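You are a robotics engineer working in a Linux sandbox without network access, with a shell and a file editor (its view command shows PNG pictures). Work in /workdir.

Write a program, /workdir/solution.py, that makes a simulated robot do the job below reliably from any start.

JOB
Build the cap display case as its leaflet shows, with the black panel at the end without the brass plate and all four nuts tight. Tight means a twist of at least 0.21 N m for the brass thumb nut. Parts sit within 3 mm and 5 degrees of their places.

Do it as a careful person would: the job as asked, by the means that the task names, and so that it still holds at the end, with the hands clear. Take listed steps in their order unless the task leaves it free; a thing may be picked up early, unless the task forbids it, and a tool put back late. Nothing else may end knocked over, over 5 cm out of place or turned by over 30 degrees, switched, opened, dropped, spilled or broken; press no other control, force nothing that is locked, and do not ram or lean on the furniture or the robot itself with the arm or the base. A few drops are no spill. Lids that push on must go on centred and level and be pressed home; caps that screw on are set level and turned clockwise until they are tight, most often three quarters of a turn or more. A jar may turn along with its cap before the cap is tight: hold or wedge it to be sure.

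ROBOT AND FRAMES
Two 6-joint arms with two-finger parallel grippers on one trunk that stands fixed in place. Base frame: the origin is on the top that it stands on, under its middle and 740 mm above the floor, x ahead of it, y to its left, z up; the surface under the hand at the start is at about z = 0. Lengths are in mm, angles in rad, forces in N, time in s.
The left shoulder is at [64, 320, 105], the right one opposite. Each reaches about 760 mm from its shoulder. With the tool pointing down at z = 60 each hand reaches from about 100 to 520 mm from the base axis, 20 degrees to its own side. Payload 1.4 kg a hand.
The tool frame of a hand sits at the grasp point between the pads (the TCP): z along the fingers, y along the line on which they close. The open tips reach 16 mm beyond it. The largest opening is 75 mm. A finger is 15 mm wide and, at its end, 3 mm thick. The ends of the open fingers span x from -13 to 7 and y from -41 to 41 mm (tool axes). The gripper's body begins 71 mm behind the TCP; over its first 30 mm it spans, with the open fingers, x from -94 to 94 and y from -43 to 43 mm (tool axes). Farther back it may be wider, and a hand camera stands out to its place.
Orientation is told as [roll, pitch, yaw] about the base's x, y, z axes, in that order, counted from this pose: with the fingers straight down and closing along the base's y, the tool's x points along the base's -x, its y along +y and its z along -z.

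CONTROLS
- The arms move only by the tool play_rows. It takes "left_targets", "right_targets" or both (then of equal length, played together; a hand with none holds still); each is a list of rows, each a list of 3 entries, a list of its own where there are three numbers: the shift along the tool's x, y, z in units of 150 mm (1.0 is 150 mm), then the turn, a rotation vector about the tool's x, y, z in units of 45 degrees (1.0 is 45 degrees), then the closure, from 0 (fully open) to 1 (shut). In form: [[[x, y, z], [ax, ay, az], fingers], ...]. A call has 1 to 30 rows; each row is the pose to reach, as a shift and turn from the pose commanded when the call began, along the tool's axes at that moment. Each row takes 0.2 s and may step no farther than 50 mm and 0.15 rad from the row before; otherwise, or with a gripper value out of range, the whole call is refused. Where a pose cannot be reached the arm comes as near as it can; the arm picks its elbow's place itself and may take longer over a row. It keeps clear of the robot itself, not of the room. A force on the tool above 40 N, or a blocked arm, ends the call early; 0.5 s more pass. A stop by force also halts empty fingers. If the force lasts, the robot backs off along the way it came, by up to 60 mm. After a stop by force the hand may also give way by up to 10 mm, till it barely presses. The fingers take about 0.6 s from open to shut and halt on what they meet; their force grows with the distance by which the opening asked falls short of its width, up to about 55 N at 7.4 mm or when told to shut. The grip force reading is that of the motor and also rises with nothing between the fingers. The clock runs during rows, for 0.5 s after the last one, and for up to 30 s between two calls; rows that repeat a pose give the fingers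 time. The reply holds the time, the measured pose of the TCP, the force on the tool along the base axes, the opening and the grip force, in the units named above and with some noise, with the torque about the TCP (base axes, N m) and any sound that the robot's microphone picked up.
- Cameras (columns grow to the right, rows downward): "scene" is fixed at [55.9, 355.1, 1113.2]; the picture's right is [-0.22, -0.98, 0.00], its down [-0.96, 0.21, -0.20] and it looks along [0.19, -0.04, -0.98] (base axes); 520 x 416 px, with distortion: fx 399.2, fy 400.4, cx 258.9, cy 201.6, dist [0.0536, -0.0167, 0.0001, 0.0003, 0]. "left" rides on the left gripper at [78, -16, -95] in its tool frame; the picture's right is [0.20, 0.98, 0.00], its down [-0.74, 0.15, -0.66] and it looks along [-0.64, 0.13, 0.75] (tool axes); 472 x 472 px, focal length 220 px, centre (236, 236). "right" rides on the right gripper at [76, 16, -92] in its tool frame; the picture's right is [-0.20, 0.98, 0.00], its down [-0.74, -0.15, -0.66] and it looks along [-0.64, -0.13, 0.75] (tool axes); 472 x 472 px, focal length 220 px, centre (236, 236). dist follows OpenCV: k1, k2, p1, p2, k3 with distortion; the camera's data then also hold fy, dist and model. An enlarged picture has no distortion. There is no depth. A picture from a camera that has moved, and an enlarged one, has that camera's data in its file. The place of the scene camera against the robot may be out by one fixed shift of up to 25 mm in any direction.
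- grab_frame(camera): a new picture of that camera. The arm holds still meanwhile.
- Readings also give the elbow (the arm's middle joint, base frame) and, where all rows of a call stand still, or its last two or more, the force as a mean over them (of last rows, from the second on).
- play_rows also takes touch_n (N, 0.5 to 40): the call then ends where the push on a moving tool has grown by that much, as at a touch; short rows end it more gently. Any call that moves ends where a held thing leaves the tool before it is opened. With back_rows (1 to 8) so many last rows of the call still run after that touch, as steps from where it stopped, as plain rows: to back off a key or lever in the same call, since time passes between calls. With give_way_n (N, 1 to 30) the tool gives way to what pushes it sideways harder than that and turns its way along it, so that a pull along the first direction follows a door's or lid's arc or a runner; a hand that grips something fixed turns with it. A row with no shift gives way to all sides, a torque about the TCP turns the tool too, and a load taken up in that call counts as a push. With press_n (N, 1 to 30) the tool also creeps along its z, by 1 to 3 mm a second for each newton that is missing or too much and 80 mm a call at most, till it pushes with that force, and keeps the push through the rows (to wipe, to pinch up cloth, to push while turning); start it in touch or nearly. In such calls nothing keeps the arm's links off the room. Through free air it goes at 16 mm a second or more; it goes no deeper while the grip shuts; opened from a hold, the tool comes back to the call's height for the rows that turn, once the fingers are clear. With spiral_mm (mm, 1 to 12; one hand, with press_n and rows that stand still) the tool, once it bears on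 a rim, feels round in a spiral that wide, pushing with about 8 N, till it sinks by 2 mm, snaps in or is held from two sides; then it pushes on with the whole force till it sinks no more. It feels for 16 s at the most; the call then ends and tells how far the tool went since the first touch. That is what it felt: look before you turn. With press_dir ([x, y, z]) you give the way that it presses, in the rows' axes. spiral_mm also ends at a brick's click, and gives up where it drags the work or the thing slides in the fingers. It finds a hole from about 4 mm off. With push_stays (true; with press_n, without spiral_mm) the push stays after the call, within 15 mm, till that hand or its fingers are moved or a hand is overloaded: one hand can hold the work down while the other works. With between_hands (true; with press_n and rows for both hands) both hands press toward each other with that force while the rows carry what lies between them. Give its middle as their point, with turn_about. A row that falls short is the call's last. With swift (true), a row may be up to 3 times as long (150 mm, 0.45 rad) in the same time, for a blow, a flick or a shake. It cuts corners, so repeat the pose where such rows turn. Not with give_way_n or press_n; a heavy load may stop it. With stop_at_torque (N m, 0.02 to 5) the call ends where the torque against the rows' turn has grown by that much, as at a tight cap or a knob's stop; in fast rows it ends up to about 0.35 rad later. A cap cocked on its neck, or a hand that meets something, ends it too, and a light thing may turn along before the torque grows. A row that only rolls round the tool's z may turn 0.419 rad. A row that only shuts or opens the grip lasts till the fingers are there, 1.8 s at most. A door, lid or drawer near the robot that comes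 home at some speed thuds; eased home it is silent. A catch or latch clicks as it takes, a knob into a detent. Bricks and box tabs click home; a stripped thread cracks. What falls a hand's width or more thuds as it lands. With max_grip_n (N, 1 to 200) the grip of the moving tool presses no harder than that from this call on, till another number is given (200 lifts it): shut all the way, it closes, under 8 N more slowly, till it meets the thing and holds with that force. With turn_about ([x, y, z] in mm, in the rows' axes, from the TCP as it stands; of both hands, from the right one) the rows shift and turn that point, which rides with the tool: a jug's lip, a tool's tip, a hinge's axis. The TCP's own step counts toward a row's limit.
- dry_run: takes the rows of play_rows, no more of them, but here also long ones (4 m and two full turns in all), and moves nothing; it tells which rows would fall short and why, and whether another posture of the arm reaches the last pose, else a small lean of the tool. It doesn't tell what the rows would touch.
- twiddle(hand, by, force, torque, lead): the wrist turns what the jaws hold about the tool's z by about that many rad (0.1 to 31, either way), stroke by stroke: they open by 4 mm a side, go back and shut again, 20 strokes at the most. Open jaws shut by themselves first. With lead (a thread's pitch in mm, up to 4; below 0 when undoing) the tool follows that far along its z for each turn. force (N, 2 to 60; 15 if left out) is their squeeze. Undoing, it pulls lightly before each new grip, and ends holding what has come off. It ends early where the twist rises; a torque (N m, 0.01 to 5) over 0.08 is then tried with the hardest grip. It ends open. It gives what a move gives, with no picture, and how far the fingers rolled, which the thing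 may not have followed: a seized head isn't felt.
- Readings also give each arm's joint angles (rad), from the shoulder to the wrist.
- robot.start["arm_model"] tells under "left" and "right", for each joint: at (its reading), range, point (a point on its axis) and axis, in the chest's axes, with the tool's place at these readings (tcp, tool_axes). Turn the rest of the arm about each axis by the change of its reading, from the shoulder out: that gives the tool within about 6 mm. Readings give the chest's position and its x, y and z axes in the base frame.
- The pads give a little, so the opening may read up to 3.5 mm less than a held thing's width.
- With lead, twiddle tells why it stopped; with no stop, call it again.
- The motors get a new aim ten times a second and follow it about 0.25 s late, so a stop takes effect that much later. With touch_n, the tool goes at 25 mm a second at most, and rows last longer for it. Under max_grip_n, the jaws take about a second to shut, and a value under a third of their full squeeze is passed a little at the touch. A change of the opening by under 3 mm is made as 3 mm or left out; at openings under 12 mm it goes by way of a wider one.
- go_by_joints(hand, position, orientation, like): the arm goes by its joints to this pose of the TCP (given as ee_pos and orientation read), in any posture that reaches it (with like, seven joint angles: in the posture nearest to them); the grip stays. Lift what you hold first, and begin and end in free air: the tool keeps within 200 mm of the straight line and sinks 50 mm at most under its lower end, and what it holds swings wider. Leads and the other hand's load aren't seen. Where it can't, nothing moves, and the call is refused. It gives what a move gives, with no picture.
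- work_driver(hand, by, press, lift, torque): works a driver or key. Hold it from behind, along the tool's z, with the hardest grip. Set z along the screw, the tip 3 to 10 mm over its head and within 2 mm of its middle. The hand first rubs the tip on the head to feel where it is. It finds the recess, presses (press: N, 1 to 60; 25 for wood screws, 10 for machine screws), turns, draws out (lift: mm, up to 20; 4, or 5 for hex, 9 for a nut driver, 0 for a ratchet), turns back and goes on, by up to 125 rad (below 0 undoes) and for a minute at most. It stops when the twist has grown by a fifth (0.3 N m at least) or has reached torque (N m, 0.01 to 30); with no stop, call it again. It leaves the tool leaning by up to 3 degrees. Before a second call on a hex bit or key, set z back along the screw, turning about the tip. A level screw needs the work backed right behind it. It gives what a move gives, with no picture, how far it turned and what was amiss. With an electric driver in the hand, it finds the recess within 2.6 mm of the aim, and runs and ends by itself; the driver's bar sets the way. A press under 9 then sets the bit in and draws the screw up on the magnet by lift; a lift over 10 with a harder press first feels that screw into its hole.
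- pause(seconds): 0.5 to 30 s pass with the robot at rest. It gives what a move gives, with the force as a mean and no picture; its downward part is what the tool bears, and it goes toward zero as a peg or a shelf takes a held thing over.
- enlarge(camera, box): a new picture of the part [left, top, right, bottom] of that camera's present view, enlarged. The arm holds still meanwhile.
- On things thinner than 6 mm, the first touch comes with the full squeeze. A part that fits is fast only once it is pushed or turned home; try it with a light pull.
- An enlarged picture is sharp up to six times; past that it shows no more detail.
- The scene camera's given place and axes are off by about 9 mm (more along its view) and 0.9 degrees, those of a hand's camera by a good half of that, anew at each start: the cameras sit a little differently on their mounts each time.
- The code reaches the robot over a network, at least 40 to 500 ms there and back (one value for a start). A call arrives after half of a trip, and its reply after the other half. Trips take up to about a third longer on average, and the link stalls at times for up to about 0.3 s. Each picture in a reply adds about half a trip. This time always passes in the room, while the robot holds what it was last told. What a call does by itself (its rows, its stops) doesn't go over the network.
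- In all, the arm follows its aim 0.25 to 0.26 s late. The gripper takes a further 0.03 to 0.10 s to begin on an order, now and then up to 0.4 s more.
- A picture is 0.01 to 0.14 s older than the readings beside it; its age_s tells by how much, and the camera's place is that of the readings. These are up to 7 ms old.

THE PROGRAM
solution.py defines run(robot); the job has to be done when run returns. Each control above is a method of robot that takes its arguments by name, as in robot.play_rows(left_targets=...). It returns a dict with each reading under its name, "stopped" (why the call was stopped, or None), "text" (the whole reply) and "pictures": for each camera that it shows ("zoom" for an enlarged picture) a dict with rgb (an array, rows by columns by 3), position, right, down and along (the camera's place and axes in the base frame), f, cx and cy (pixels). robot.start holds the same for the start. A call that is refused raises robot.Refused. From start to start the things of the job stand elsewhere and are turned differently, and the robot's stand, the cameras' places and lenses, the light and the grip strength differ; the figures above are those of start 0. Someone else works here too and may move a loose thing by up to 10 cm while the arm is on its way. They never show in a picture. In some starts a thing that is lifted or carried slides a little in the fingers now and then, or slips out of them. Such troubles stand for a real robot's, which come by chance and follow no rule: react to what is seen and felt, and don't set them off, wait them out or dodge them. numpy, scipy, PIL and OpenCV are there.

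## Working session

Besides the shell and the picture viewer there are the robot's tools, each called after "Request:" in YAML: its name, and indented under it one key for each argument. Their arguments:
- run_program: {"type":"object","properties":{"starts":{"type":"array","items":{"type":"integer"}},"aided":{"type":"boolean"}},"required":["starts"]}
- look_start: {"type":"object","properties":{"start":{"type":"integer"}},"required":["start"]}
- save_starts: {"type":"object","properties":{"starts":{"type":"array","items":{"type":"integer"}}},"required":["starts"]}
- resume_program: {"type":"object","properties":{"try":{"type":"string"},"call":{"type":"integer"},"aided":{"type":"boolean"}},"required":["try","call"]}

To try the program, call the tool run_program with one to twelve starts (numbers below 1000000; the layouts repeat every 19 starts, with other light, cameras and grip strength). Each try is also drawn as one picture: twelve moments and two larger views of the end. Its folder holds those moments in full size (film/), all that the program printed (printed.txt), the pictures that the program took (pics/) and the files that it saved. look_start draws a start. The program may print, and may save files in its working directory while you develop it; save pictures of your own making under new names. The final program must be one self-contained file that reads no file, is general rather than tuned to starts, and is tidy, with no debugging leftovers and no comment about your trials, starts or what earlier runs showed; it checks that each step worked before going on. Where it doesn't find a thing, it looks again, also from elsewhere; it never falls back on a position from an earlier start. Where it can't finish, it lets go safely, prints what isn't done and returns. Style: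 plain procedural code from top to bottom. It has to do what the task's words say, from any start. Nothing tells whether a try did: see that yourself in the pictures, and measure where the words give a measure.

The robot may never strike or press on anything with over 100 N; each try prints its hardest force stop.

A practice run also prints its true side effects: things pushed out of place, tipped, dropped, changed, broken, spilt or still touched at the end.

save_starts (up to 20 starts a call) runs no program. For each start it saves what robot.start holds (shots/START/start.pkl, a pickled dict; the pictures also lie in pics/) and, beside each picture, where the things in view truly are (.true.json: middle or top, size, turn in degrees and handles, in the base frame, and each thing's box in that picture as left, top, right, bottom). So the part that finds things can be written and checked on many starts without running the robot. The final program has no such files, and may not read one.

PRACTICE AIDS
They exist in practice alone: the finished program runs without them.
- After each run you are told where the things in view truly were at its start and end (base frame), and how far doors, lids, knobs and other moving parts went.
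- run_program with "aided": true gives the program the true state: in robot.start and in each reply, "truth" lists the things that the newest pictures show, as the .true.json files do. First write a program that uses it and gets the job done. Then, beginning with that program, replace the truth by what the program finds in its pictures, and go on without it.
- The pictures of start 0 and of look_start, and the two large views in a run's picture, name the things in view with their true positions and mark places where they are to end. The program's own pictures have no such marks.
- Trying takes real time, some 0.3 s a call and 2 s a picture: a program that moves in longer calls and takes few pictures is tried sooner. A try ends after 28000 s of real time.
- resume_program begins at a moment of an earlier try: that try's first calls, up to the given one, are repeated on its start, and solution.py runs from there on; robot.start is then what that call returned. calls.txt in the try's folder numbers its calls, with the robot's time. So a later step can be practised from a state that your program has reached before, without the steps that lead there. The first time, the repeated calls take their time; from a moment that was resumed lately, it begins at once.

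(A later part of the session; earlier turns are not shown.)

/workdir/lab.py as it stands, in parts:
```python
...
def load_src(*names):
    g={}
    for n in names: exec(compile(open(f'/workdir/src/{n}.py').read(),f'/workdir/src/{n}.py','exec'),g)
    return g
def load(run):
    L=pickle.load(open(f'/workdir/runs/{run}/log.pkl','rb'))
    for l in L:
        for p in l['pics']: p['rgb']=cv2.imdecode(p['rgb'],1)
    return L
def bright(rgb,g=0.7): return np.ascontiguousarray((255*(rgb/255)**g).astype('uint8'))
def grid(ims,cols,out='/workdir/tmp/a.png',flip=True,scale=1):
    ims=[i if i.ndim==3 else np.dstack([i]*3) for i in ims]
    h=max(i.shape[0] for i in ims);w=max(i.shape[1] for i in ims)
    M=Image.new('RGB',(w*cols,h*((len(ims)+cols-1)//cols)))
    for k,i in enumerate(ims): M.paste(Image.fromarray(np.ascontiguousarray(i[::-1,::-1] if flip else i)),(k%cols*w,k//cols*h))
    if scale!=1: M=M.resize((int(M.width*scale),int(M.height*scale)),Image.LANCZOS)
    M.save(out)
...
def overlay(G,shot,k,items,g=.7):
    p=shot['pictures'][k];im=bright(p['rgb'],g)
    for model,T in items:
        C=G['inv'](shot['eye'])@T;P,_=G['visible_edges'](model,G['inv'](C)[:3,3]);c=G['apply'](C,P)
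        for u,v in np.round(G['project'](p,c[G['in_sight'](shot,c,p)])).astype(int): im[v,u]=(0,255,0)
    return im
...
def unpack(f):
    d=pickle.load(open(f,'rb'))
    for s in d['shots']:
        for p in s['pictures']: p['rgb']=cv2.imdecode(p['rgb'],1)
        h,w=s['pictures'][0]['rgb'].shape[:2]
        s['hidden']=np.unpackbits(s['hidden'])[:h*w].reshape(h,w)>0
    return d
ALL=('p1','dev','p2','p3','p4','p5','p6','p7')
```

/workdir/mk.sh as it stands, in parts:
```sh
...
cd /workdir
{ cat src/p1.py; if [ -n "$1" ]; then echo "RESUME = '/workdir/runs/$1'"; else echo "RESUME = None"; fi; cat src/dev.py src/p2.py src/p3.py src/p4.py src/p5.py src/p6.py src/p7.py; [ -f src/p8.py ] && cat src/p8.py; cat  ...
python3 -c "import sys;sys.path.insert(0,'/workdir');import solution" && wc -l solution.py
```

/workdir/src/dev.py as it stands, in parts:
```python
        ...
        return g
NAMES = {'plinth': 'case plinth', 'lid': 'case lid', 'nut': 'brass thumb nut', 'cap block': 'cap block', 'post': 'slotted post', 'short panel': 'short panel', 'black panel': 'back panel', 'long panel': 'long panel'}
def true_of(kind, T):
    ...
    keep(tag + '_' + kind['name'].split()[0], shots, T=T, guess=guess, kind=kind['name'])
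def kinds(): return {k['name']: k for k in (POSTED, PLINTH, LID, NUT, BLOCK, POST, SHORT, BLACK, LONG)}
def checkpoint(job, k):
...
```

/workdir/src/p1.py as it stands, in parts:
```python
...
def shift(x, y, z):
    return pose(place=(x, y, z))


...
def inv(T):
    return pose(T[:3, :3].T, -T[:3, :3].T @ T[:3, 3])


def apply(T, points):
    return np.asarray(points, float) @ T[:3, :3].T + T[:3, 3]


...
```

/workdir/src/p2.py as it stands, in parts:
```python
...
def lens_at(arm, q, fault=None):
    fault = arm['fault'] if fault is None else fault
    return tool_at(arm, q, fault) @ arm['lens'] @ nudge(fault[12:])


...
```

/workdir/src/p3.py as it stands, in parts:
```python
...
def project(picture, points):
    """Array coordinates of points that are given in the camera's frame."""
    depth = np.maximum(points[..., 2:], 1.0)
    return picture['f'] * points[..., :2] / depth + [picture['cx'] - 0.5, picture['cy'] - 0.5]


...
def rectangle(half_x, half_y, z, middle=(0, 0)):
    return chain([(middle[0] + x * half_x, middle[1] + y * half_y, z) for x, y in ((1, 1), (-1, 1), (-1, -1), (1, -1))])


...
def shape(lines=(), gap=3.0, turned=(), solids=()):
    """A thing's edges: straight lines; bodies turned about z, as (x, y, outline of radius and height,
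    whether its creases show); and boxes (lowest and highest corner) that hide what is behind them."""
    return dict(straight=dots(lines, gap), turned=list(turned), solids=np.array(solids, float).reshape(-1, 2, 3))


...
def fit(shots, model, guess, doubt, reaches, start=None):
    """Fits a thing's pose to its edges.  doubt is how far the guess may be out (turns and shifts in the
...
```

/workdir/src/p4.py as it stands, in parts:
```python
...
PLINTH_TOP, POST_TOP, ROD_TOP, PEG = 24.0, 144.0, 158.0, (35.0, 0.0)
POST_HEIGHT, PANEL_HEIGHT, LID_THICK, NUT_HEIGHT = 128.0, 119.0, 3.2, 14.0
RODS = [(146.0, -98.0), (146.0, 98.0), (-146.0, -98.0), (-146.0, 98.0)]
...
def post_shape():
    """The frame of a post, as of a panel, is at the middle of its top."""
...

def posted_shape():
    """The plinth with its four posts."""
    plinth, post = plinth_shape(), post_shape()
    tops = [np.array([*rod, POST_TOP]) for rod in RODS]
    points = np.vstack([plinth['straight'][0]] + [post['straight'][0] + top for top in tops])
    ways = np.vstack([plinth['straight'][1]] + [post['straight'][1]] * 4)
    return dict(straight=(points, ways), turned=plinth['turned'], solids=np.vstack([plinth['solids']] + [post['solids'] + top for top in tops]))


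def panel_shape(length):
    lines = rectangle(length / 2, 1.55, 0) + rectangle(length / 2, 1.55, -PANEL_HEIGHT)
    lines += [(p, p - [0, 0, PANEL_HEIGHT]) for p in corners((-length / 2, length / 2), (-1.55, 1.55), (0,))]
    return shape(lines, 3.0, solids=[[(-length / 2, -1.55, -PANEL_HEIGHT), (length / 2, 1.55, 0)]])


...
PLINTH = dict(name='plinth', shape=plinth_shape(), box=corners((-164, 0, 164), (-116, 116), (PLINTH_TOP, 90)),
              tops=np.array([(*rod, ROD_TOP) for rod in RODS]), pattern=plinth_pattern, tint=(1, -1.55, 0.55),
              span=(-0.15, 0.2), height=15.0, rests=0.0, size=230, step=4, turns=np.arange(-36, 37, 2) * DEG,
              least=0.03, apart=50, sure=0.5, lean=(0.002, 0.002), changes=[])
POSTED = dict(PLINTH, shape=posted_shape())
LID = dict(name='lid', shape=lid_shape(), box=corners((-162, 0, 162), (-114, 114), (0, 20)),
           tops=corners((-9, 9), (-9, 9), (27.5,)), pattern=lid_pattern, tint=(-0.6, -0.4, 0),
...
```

```bash
cd /workdir; cat runs/023_start0/out.txt | cut -c1-250 | tail -22; cat lab.py; cat tmp/v.py; ls runs/016_start*/k*cal* runs/01[0-5]*/k*cal_left* 2>/dev/null | head -60
```

```text
[1181] 14.999999999999998 [ 55.  50.  45.  40.  35.  30.  25.  20.  15.  10.   5.   0.  -5. -10. -15. -20. -25. -30. -35. -40. -45. -50. -55.]
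[1181] 20.0 [ 55.  50.  45.  40.  35.  30.  25.  20.  15.  10.   5.   0.  -5. -10. -15. -20. -25. -30. -35. -40. -45. -50. -55.]
[1181] 25.0 [ 55.  50.  45.  40.  35.  30.  25.  20.  15.  10.   5.   0.  -5. -10. -15. -20. -25. -30. -35. -40. -45. -50. -55.]
[1181] 29.999999999999996 [ 55.  50.  45.  40.  35.  30.  25.  20.  15.  10.   5.   0.  -5. -10. -15. -20. -25. -30. -35. -40. -45. -50. -55.]
[1181] 35.0 [ 55.  50.  45.  40.  35.  30.  25.  20.  15.  10.   5.   0.  -5. -10. -15. -20. -25. -30. -35. -40. -45. -50. -55.]
[1181] 40.0 [ 55.  50.  45.  40.  35.  30.  25.  20.  15.  10.   5.   0.  -5. -10. -15. -20. -25. -30. -35. -40. -45. -50. -55.]
[1181] (146.0, 98.0) 14.999999999999998
[1181] 14.999999999999998 [ 35.  30.  25.  20.  15.  10.   5.   0.  -5. -10. -15. -20. -25. -30. -35. -40. -45. -50. -55.]
[1181] 20.0 [ 30.  25.  20.  15.  10.   5.   0.  -5. -10. -15. -20. -25. -30. -35. -40. -45. -50. -55.]
[1181] 25.0 [ 30.  25.  20.  15.  10.   5.   0.  -5. -10. -15. -20. -25. -30. -35. -40. -45. -50. -55.]
[1181] 29.999999999999996 [ 30.  25.  20.  15.  10.   5.   0.  -5. -10. -15. -20. -25. -30. -35. -40. -45. -50. -55.]
[1181] 35.0 [ 30.  25.  20.  15.  10.   5.   0.  -5. -10. -15. -20. -25. -30. -35. -40. -45. -50. -55.]
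[1181] 40.0 [ 30.  25.  20.  15.  10.   5.   0.  -5. -10. -15. -20. -25. -30. -35. -40. -45. -50. -55.]
[1181] (-146.0, -98.0) 14.999999999999998
[1181] 14.999999999999998 [ 45.  40.  35.  30.  25.  20.  15.  10.   5.   0.  -5. -10. -15. -20. -25. -30. -35. -40.]
[1181] 20.0 [ 50.  45.  40.  35.  30.  25.  20.  15.  10.   5.   0.  -5. -10. -15. -20. -25. -30. -35. -40. -45.]
[1181] 25.0 [ 50.  45.  40.  35.  30.  25.  20.  15.  10.   5.   0.  -5. -10. -15. -20. -25. -30. -35. -40. -45.]
[1181] 29.999999999999996 [ 50.  45.  40.  35.  30.  25.  20.  15.  10.   5.   0.  -5. -10. -15. -20. -25. -30. -35. -40. -45.]
[1181] 35.0 [ 50.  45.  40.  35.  30.  25.  20.  15.  10.   5.   0.  -5. -10. -15. -20. -25. -30. -35. -40. -45.]
[1181] 40.0 [ 45.  40.  35.  30.  25.  20.  15.  10.   5.   0.  -5. -10. -15. -20. -25. -30. -35. -40.]
[1181] (-146.0, 98.0) 20.0
[1181] CHECKPOINT 16 real 260 s
import sys,pickle,glob,time
sys.path.insert(0,'/workdir')
import numpy as np,cv2
from PIL import Image
np.set_printoptions(precision=2,suppress=True,linewidth=200)
def load_src(*names):
    g={}
    for n in names: exec(compile(open(f'/workdir/src/{n}.py').read(),f'/workdir/src/{n}.py','exec'),g)
    return g
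def load(run):
    L=pickle.load(open(f'/workdir/runs/{run}/log.pkl','rb'))
    for l in L:
        for p in l['pics']: p['rgb']=cv2.imdecode(p['rgb'],1)
    return L
def bright(rgb,g=0.7): return np.ascontiguousarray((255*(rgb/255)**g).astype('uint8'))
def grid(ims,cols,out='/workdir/tmp/a.png',flip=True,scale=1):
    ims=[i if i.ndim==3 else np.dstack([i]*3) for i in ims]
    h=max(i.shape[0] for i in ims);w=max(i.shape[1] for i in ims)
    M=Image.new('RGB',(w*cols,h*((len(ims)+cols-1)//cols)))
    for k,i in enumerate(ims): M.paste(Image.fromarray(np.ascontiguousarray(i[::-1,::-1] if flip else i)),(k%cols*w,k//cols*h))
    if scale!=1: M=M.resize((int(M.width*scale),int(M.height*scale)),Image.LANCZOS)
    M.save(out)
RUNS=['010_start0','010_start8']+['011_start%d'%i for i in(1,3,4,9,11,17)]
def arms_shots(G,L,faults=None):
    arms={}
    for l in L:
        h=l['hand']
        arm=arms.setdefault(h,dict(hand=h,lens=l['lens'],fault=np.zeros(18) if faults is None else faults[h],load=np.zeros((0,3))))
        arm['width']=l['width'];arm['q']=l['q'].copy();arm['q'][0]=l['motor']-.0023*l['way'][0]
        l['shot']=G['new_shot'](arm,l['pics'])
    return arms
def truths(L):
    t={}
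    for l in L:
        for x in l['truth']:
            if all(np.hypot(*np.subtract(x['centre'],y['centre'])[:2])>3 for y in t.get(x['name'],[])): t.setdefault(x['name'],[]).append(x)
    return t
def overlay(G,shot,k,items,g=.7):
    p=shot['pictures'][k];im=bright(p['rgb'],g)
    for model,T in items:
        C=G['inv'](shot['eye'])@T;P,_=G['visible_edges'](model,G['inv'](C)[:3,3]);c=G['apply'](C,P)
        for u,v in np.round(G['project'](p,c[G['in_sight'](shot,c,p)])).astype(int): im[v,u]=(0,255,0)
    return im
def truth_map(G,t,case):
    p=t['case plinth'][0];M=case@G['inv'](G['flat'](p['centre'][0],p['centre'][1],np.radians(p['yaw']+90)))
    return lambda x,z=0.:M@G['flat'](x['centre'][0],x['centre'][1],np.radians(x['yaw']),z)

def unpack(f):
    d=pickle.load(open(f,'rb'))
    for s in d['shots']:
        for p in s['pictures']: p['rgb']=cv2.imdecode(p['rgb'],1)
        h,w=s['pictures'][0]['rgb'].shape[:2]
        s['hidden']=np.unpackbits(s['hidden'])[:h*w].reshape(h,w)>0
    return d
ALL=('p1','dev','p2','p3','p4','p5','p6','p7')
import sys; sys.path.insert(0,'/workdir')
from lab import *
G=load_src(*ALL)
K=G['kinds']()
ims=[]
for f in sys.argv[1:]:
    d=unpack(f)
    for s in d['shots']:
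        for k in range(len(s['pictures'])):
            ims.append(overlay(G,s,k,[(K[d['kind']]['shape'],d['T'])]) if 'kind' in d else bright(s['pictures'][k]['rgb']))
grid(ims[:12],min(len(ims),3))
runs/012_start0/k0091_cal_left.pkl
runs/012_start17/k0091_cal_left.pkl
runs/012_start2/k0092_cal_left.pkl
runs/012_start4/k0090_cal_left.pkl
runs/012_start4/k0175_cal_left.pkl
runs/016_start0/k0086_cal_left.pkl
runs/016_start0/k0171_cal_right.pkl
runs/016_start11/k0088_cal_left.pkl
runs/016_start11/k0172_cal_right.pkl
runs/016_start4/k0087_cal_left.pkl
runs/016_start4/k0170_cal_right.pkl
```

```bash
cd /workdir; cat runs/023_start0/out.txt | cut -c1-250 | grep -A18 "STEP 14" | tail -19; grep -h " cal " runs/016_start*/out.txt | cut -c1-200
```

```text
[1139] STEP 14 lid
[1140] grasp lid 0.27 tilt 30
[1146] hover lid [ 351.7 -155.4    0.2] d [-0.  -0.   0.1] [-0.2  0.9 -0.1] yaw 5.8 lean [0.1 0.1] agree 0.93 err[-3.  0.]
[1149] gripped 26.7 [ 0.18  0.05 -0.16 -0.18 -0.62 -0.23]
[1150] lifted [-14.76  -6.61 -15.53] [ 0.2  0.6 -7.1] 26.7
[1160] case_right plinth [297.7 100.6   1.3] d [ 0.3  0.  -0.2] [0.  1.7 1.2] yaw 13.7 lean [ 0.  -0.3] agree 0.54 err[-2. -1.]
[1160] held lid [295.   99.4 162.6] d [ 1.2 -1.5  0.2] [-0.8  0.8 -1.5] yaw 13.9 lean [-0.8 -1.4] agree 0.91 err[-1. -0.]
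[1163] lower 18.2 [[0.8, 0.6, 17.6], [0.7, 0.6, 17.7], [0.7, 0.6, 18.2], [0.7, 0.6, 18.2]] [-1.9 -2.3 -5.7] 26.7
[1164] lower 7.0 [[0.7, -0.5, 3.4], [0.6, -0.5, 4.9], [0.7, -0.3, 5.5], [0.6, -0.3, 7.0]] [ 0.7  2.8 -3.8] 26.7
[1164] lower 7.0 [[0.7, -0.5, 3.4], [0.6, -0.5, 4.9], [0.7, -0.3, 5.5], [0.6, -0.3, 7.0]] [ 0.7  2.8 -3.8] 26.7
[1165] lower 0.2 [[1.2, 0.4, -1.0], [1.2, 0.5, -0.4], [1.2, 0.4, -0.4], [1.2, 0.4, 0.2]] [ 0.9  2.  -2. ] 26.7
[1180] locate lid [298.9 100.9 144.1] d [-0.  0. -0.] [1.4 1.8 0.1] yaw 13.8 lean [-0. -0.] agree 0.69 err[-1. -1.]
[1181] CHECKPOINT 15 real 260 s
[1181] STEP 15 exp
[1181] 14.999999999999998 []
[1181] 20.0 []
[1181] 25.0 [ 15.  10.   5.   0.  -5. -10. -15.]
[1181] 29.999999999999996 [ 40.  35.  30.  25.  20.  15.  10.   5.   0.  -5. -10. -15. -20. -25. -30. -35. -40.]
[1181] 35.0 [ 50.  45.  40.  35.  30.  25.  20.  15.  10.   5.   0.  -5. -10. -15. -20. -25. -30. -35. -40. -45. -50.]
[86] cal left [0.87 0.44] [304. 232.] 0.0 [314.67 210.8   -0.34] [-0.   -0.02  0.   -0.    0.   -2.7 ]
[171] cal right [0.88 0.7 ] [316. 208.] 0.0 [332.6  211.89  -0.6 ] [ 0.   -0.01  0.   -0.   -0.    0.79]
[88] cal left [0.9  0.63] [332. 156.] 0.0 [331.88 159.36  -2.28] [ 0.   -0.01  0.    0.   -0.   -1.84]
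[172] cal right [0.89 0.52] [332. 156.] 0.0 [330.69 159.61  -2.27] [-0.   -0.01  0.    0.   -0.   -5.57]
[87] cal left [0.89 0.76] [312. 236.] -4.0 [329.22 266.78  -2.42] [-0.   -0.01 -0.   -0.   -0.    4.55]
[170] cal right [0.88 0.81] [332. 268.] -2.0 [325.82 260.67  -2.98] [ 0.   -0.02  0.    0.    0.   -1.03]
```

```bash
cd /workdir; cat > tmp/plate.py <<'E'
import sys; sys.path.insert(0,'/workdir')
from lab import *
G=load_src(*ALL); globals().update({k:G[k] for k in 'flat inv apply corners project in_sight lens_at calibrate top_view nudge'.split()})
import io
class U(pickle.Unpickler):
    def persistent_load(s,i): return None if i=='robot' else G['kinds']()[i]
ims=[]
for run in ('016_start0','016_start4','016_start11'):
    job,k,dev=U(open(f'runs/{run}/state1.pkl','rb')).load()
    d=unpack(glob.glob(f'runs/{run}/k*cal_left.pkl')[0]); arm=job['left']; case=job['case']['pose']
    shots=[dict(s,eye=lens_at(arm,s['q'])) for s in d['shots']]
    print(run,[ (inv(case)@s['eye'])[0,3].round() for s in shots])
    for x in (-164.7,164.7):
        ys,zs=np.meshgrid(np.arange(-60,60,.5),np.arange(30,-5,-.5))
        P=apply(case,np.dstack([0*ys+x,ys,zs]))
        sel=[s for s in shots if (inv(case)@s['eye'])[0,3]*np.sign(x)>190]
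        for s in sel[:4]:
            seen=apply(inv(s['eye']),P)
            for p in s['pictures'][:2]:
                im=cv2.remap(p['rgb'],project(p,seen).astype('f4'),None,cv2.INTER_LINEAR)
                ims.append(bright(im))
grid(ims,4,flip=False)
E
python3 tmp/plate.py
```

```text
016_start0 [np.float64(-92.0), np.float64(-173.0), np.float64(-173.0), np.float64(-119.0), np.float64(-244.0), np.float64(-150.0), np.float64(-189.0), np.float64(-220.0), np.float64(-234.0), np.float64(-96.0), np.float64(-149.0), np.float64(-105.0), np.float64(-161.0), np.float64(-121.0), np.float64(-107.0), np.float64(-73.0), np.float64(-332.0), np.float64(-104.0), np.float64(-308.0), np.float64(-62.0)]
016_start4 [np.float64(-185.0), np.float64(-180.0), np.float64(-175.0), np.float64(-302.0), np.float64(-205.0), np.float64(-233.0), np.float64(-69.0), np.float64(7.0), np.float64(-133.0), np.float64(-172.0), np.float64(-160.0), np.float64(-94.0), np.float64(-119.0), np.float64(-206.0), np.float64(-188.0), np.float64(-47.0), np.float64(18.0), np.float64(-116.0), np.float64(-247.0), np.float64(-160.0)]
016_start11 [np.float64(-205.0), np.float64(-207.0), np.float64(-268.0), np.float64(-302.0), np.float64(-227.0), np.float64(-270.0), np.float64(-196.0), np.float64(-141.0), np.float64(-65.0), np.float64(-64.0), np.float64(-166.0), np.float64(-232.0), np.float64(-215.0), np.float64(-164.0), np.float64(-190.0), np.float64(-150.0), np.float64(-116.0), np.float64(-167.0), np.float64(-124.0), np.float64(-95.0)]
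```

View /workdir/tmp/a.png

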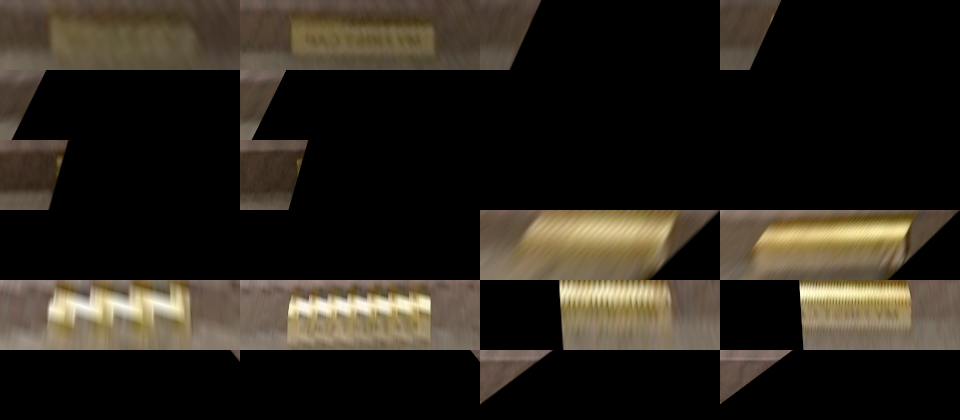

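```bash
cd /workdir; cat runs/02[123]_start0/out.txt | grep -E "grasp|lifted|locate" | cut -c1-170 | head -70
```

```text
[356] grasp nut 0.30 tilt 0
[366] lifted [-1.92 -0.81 -0.84] [-0.3 -0.1 -1.1] 26.4
[377] grasp nut 0.30 tilt 0
[388] lifted [-0.24 -0.03 -4.65] [ 0.3 -0.3 -1.6] 26.7
[398] grasp nut 0.30 tilt 0
[409] lifted [-1.01  0.83 -6.17] [ 0.   0.7 -1.8] 26.0
[418] grasp nut 0.27 tilt 25
[431] lifted [-1.48 -0.45 -8.  ] [-0.4 -1.  -1.3] 25.4
[479] locate lid [ 352.  -156.3    0.3] d [-0.1  0.1 -2.3] [-0.  -0.3  0.3] yaw 5.7 lean [0.1 0.1] agree 0.73 err[-3.  1.]
[521] locate plinth [283.8 119.5  -0.2] d [ 0.1 -0.   0.5] [-0.7 -0.7 -0.2] yaw -8.0 lean [-0.  -0.1] agree 0.79 err[-2.  1.]
[553] locate plinth [309.6  84.4   0. ] d [-0.1 -0.  -2.4] [ 2.1 -6.5  0. ] yaw 7.9 lean [-0.1  0.1] agree 0.77 err[-2. -1.]
[586] locate plinth [293.7 105.1  -0.4] d [-0.1 -0.1  1.3] [-0.7 -0.9 -0.4] yaw 11.1 lean [-0.1  0.1] agree 0.91 err[-2. -0.]
[615] locate plinth [298.   98.9   0. ] d [ 0.  -0.1 -0.4] [-1.  -1.2  0. ] yaw 13.9 lean [-0.1 -0. ] agree 0.78 err[-2. -0.]
[615] grasp cap block 0.28 tilt 20
[625] lifted [-2.57 -0.33 -1.74] [-3.9 -2.3 -3.3] 20.5
[657] locate cap block [331.3 107.4  24.9] d [ 0.1  0.1 -2.4] [-5.2  2.7  0.8] yaw -138.6 lean [-0.2 -0. ] agree 0.67 err[-1. -1.]
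[657] grasp post 0.18 tilt 54
[666] lifted [-1.33 -1.25 -1.9 ] [ 0.9 -0.3 -0.9] 21.7
[705] locate post [462.8  37.1 144.1] d [ 0.1 -0.2  0.5] [ 1.6 -0.7 -0.1] yaw -75.6 lean [-0.2  0.1] agree 0.90 err[-1.  0.]
[705] grasp post 0.02 tilt 42
[714] lifted [-2.51 -1.5  -5.49] [ 0.2  0.  -1.5] 21.7
[748] locate post [131.5 159.7 144.8] d [-0.2  0.3  0.5] [-1.  -1.   0.9] yaw -75.6 lean [ 0.2 -0.3] agree 0.85 err[0. 1.]
[748] grasp post 0.25 tilt 39
[760] lifted [-1.62 -0.73 -3.25] [-0.1 -1.3 -2.3] 21.7
[801] locate post [417.7 228.5 143.6] d [-0.  -0.   0.2] [ 1.4 -0.9 -0.6] yaw 14.1 lean [-0.1  0. ] agree 0.80 err[-1. -1.]
[801] grasp post 0.14 tilt 33
[811] lifted [-1.89 -1.22 -2.74] [-0.6 -0.9 -1.5] 21.7
[842] locate post [180.  -31.9 143.7] d [0.  0.2 2.3] [-0.2  0.8 -0.2] yaw -163.8 lean [-0.2 -0. ] agree 0.71 err[-2.  2.]
[842] grasp short panel 0.16 tilt 32
[853] lifted [-2.25 -0.32 -5.15] [-0.5 -0.3 -1.9] 2.5
[855] locate short panel [282.4 359.3 127.6] d [2.6 0.1 0.2] [ 0.2  0.1 -0.4] yaw -5.1 lean [-0.4 -3.4] agree 0.84 err[3. 0.]
[867] locate black panel [284.5 395.3 126.4] d [3.7 0.1 0. ] [-13.1   0.3  -0.4] yaw -5.4 lean [-0.6 -4.3] agree 0.89 err[2. 0.]
[879] locate long panel [290.7 434.4 126.6] d [ 2.6 -0.1 -0.5] [ 0.8 -0.6 -0.5] yaw -5.3 lean [-0.3 -3.4] agree 0.85 err[ 2. -0.]
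[891] locate long panel [293.3 472.6 127. ] d [ 2.4 -0.1 -0. ] [ 0.7 -0.  -0.1] yaw -5.3 lean [-0.5 -3.5] agree 0.85 err[ 3. -0.]
[891] grasp short panel 0.16 tilt 32
[901] lifted [-1.67  0.69 -2.73] [-0.5  0.  -0.9] 2.5
[951] locate short panel [155.2  66.6 143. ] d [-0.1 -0.2  0.3] [-2.9 -0.3  0.1] yaw -75.8 lean [-0.   0.2] agree 0.91 err[-1. -1.]
[951] grasp black panel 0.07 tilt 48
[962] lifted [-0.57 -0.76 -6.46] [-0.5 -0.6 -1.2] 2.2
[1010] locate black panel [438.9 136.3 144. ] d [ 0.2 -0.1 -0.2] [-2.5 -0.1  0.9] yaw -76.3 lean [-0.2  0. ] agree 0.80 err[ 1. -4.]
[1010] grasp long panel 0.05 tilt 52
[1020] lifted [-3.18 -1.4  -6.2 ] [ 0.2 -0.5 -2.9] 2.5
[1073] locate long panel [326.1   4.9 143.1] d [6.  0.1 0.3] [4.8 0.  0.1] yaw 14.2 lean [ 1.5 -5.8] agree 0.80 err[-4. -8.]
[1073] grasp long panel 0.14 tilt 36
[1083] lifted [-1.96 -1.65 -7.2 ] [-0.1  0.4 -1.9] 2.5
[1073] grasp long panel 0.14 tilt 36
[1086] lifted [-3.16 -1.63 -8.59] [-0.2  0.5 -1.4] 2.5
[1139] locate long panel [275.1 192.6 141.9] d [-0.   0.2 -0.2] [ 0.3 -1.6 -1.1] yaw 13.6 lean [0.2 0.1] agree 0.86 err[1. 2.]
[1140] grasp lid 0.27 tilt 30
[1150] lifted [-14.76  -6.61 -15.53] [ 0.2  0.6 -7.1] 26.7
[1180] locate lid [298.9 100.9 144.1] d [-0.  0. -0.] [1.4 1.8 0.1] yaw 13.8 lean [-0. -0.] agree 0.69 err[-1. -1.]
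```

```bash
cd /workdir; ls runs/024_start0/k12*; python3 tmp/v.py runs/024_start0/k1200_case_left_plinth.pkl
```

```text
runs/024_start0/k1200_case_left_plinth.pkl
runs/024_start0/k1200_held_nut.pkl
runs/024_start0/k1209_set_nut.pkl
runs/024_start0/k1215_stroke_nut.pkl
runs/024_start0/k1227_stroke_nut.pkl
runs/024_start0/k1241_stroke_nut.pkl
runs/024_start0/k1255_stroke_nut.pkl
runs/024_start0/k1267_stroke_nut.pkl
runs/024_start0/k1277_stroke_nut.pkl
runs/024_start0/k1290_stroke_nut.pkl
```

View /workdir/tmp/a.png

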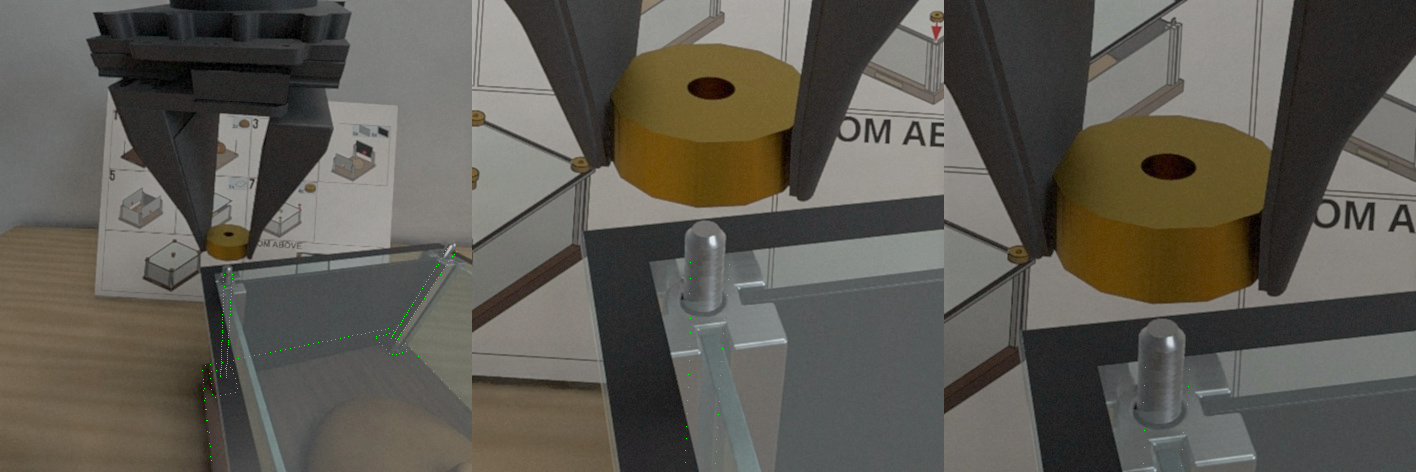

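```bash
cd /workdir; cp -r src src_old1; python3 - <<'E'
import re
p=open('src/p4.py').read()
old=p[p.index('def posted_shape():'):p.index('def panel_shape')]
new='''def joined(base, part, places):
    """A shape with the straight edges and the boxes of another added at each of the places."""
    points = np.vstack([base['straight'][0]] + [part['straight'][0] + place for place in places])
    ways = np.vstack([base['straight'][1]] + [part['straight'][1] for _ in places])
    return dict(base, straight=(points, ways), solids=np.vstack([base['solids']] + [part['solids'] + place for place in places]))


def frame_shape():
    """The dark border of the lid."""
    bars = [[(x - 4.7, -114, 0), (x + 4.7, 114, LID_THICK)] for x in (-157.1, 157.1)]
    bars += [[(-161.8, y - 4.7, 0), (161.8, y + 4.7, LID_THICK)] for y in (-109.3, 109.3)]
    return shape(rectangle(161.8, 114, LID_THICK) + rectangle(152.3, 104.5, LID_THICK), 4.0, solids=bars)


'''
p=p.replace(old,new)
p=p.replace("POSTED = dict(PLINTH, shape=posted_shape())\n","POSTED = dict(PLINTH, name='plinth with posts', shape=joined(PLINTH['shape'], post_shape(), [(*rod, POST_TOP) for rod in RODS]))\nCOVERED = dict(PLINTH, name='case', shape=joined(POSTED['shape'], frame_shape(), [(0, 0, POST_TOP)]))\n")
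open('src/p4.py','w').write(p)
d=open('src/dev.py').read()
d=d.replace("(POSTED, PLINTH,","(COVERED, POSTED, PLINTH,").replace("NAMES = {'plinth': 'case plinth',","NAMES = {'plinth': 'case plinth', 'plinth with posts': 'case plinth', 'case': 'case plinth',")
open('src/dev.py','w').write(d)
E
cat > tmp/t1.py <<'E'
import sys; sys.path.insert(0,'/workdir')
from lab import *
G=load_src(*ALL); globals().update(G)
d=unpack('runs/024_start0/k1200_case_left_plinth.pkl')
ims=[]
for K in (POSTED,COVERED):
    for off in ((0,0,0),(2,2,0),(-2,2,1),(-3,-3,-1)):
        g=d['guess']@shift(*off)
        T,a,_=fit(d['shots'],K['shape'],g,[0.002]*3+[1.5]*3,(5,3,2,1.5))
        print(K['name'],off,(apply(T,(146,98,158))-apply(d['guess'],(146,98,158))).round(1),round(a,2))
ims=[overlay(G,d['shots'][0],k,[(K['shape'],T)]) for k in (0,1)]
grid(ims,2)
E
python3 tmp/t1.py
```

```text
plinth with posts (0, 0, 0) [ 0.4 -0.1  0.5] 0.49
plinth with posts (2, 2, 0) [0.9 2.3 0.4] 0.25
plinth with posts (-2, 2, 1) [-0.4  0.3  1.2] 0.47
plinth with posts (-3, -3, -1) [-0.7 -4.1 -1.1] 0.31
case (0, 0, 0) [0.3 0.1 1.1] 0.58
case (2, 2, 0) [ 2.   0.2 -0.2] 0.45
case (-2, 2, 1) [0.1 0.2 1.3] 0.57
case (-3, -3, -1) [-2.8 -2.2 -3.8] 0.36
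```

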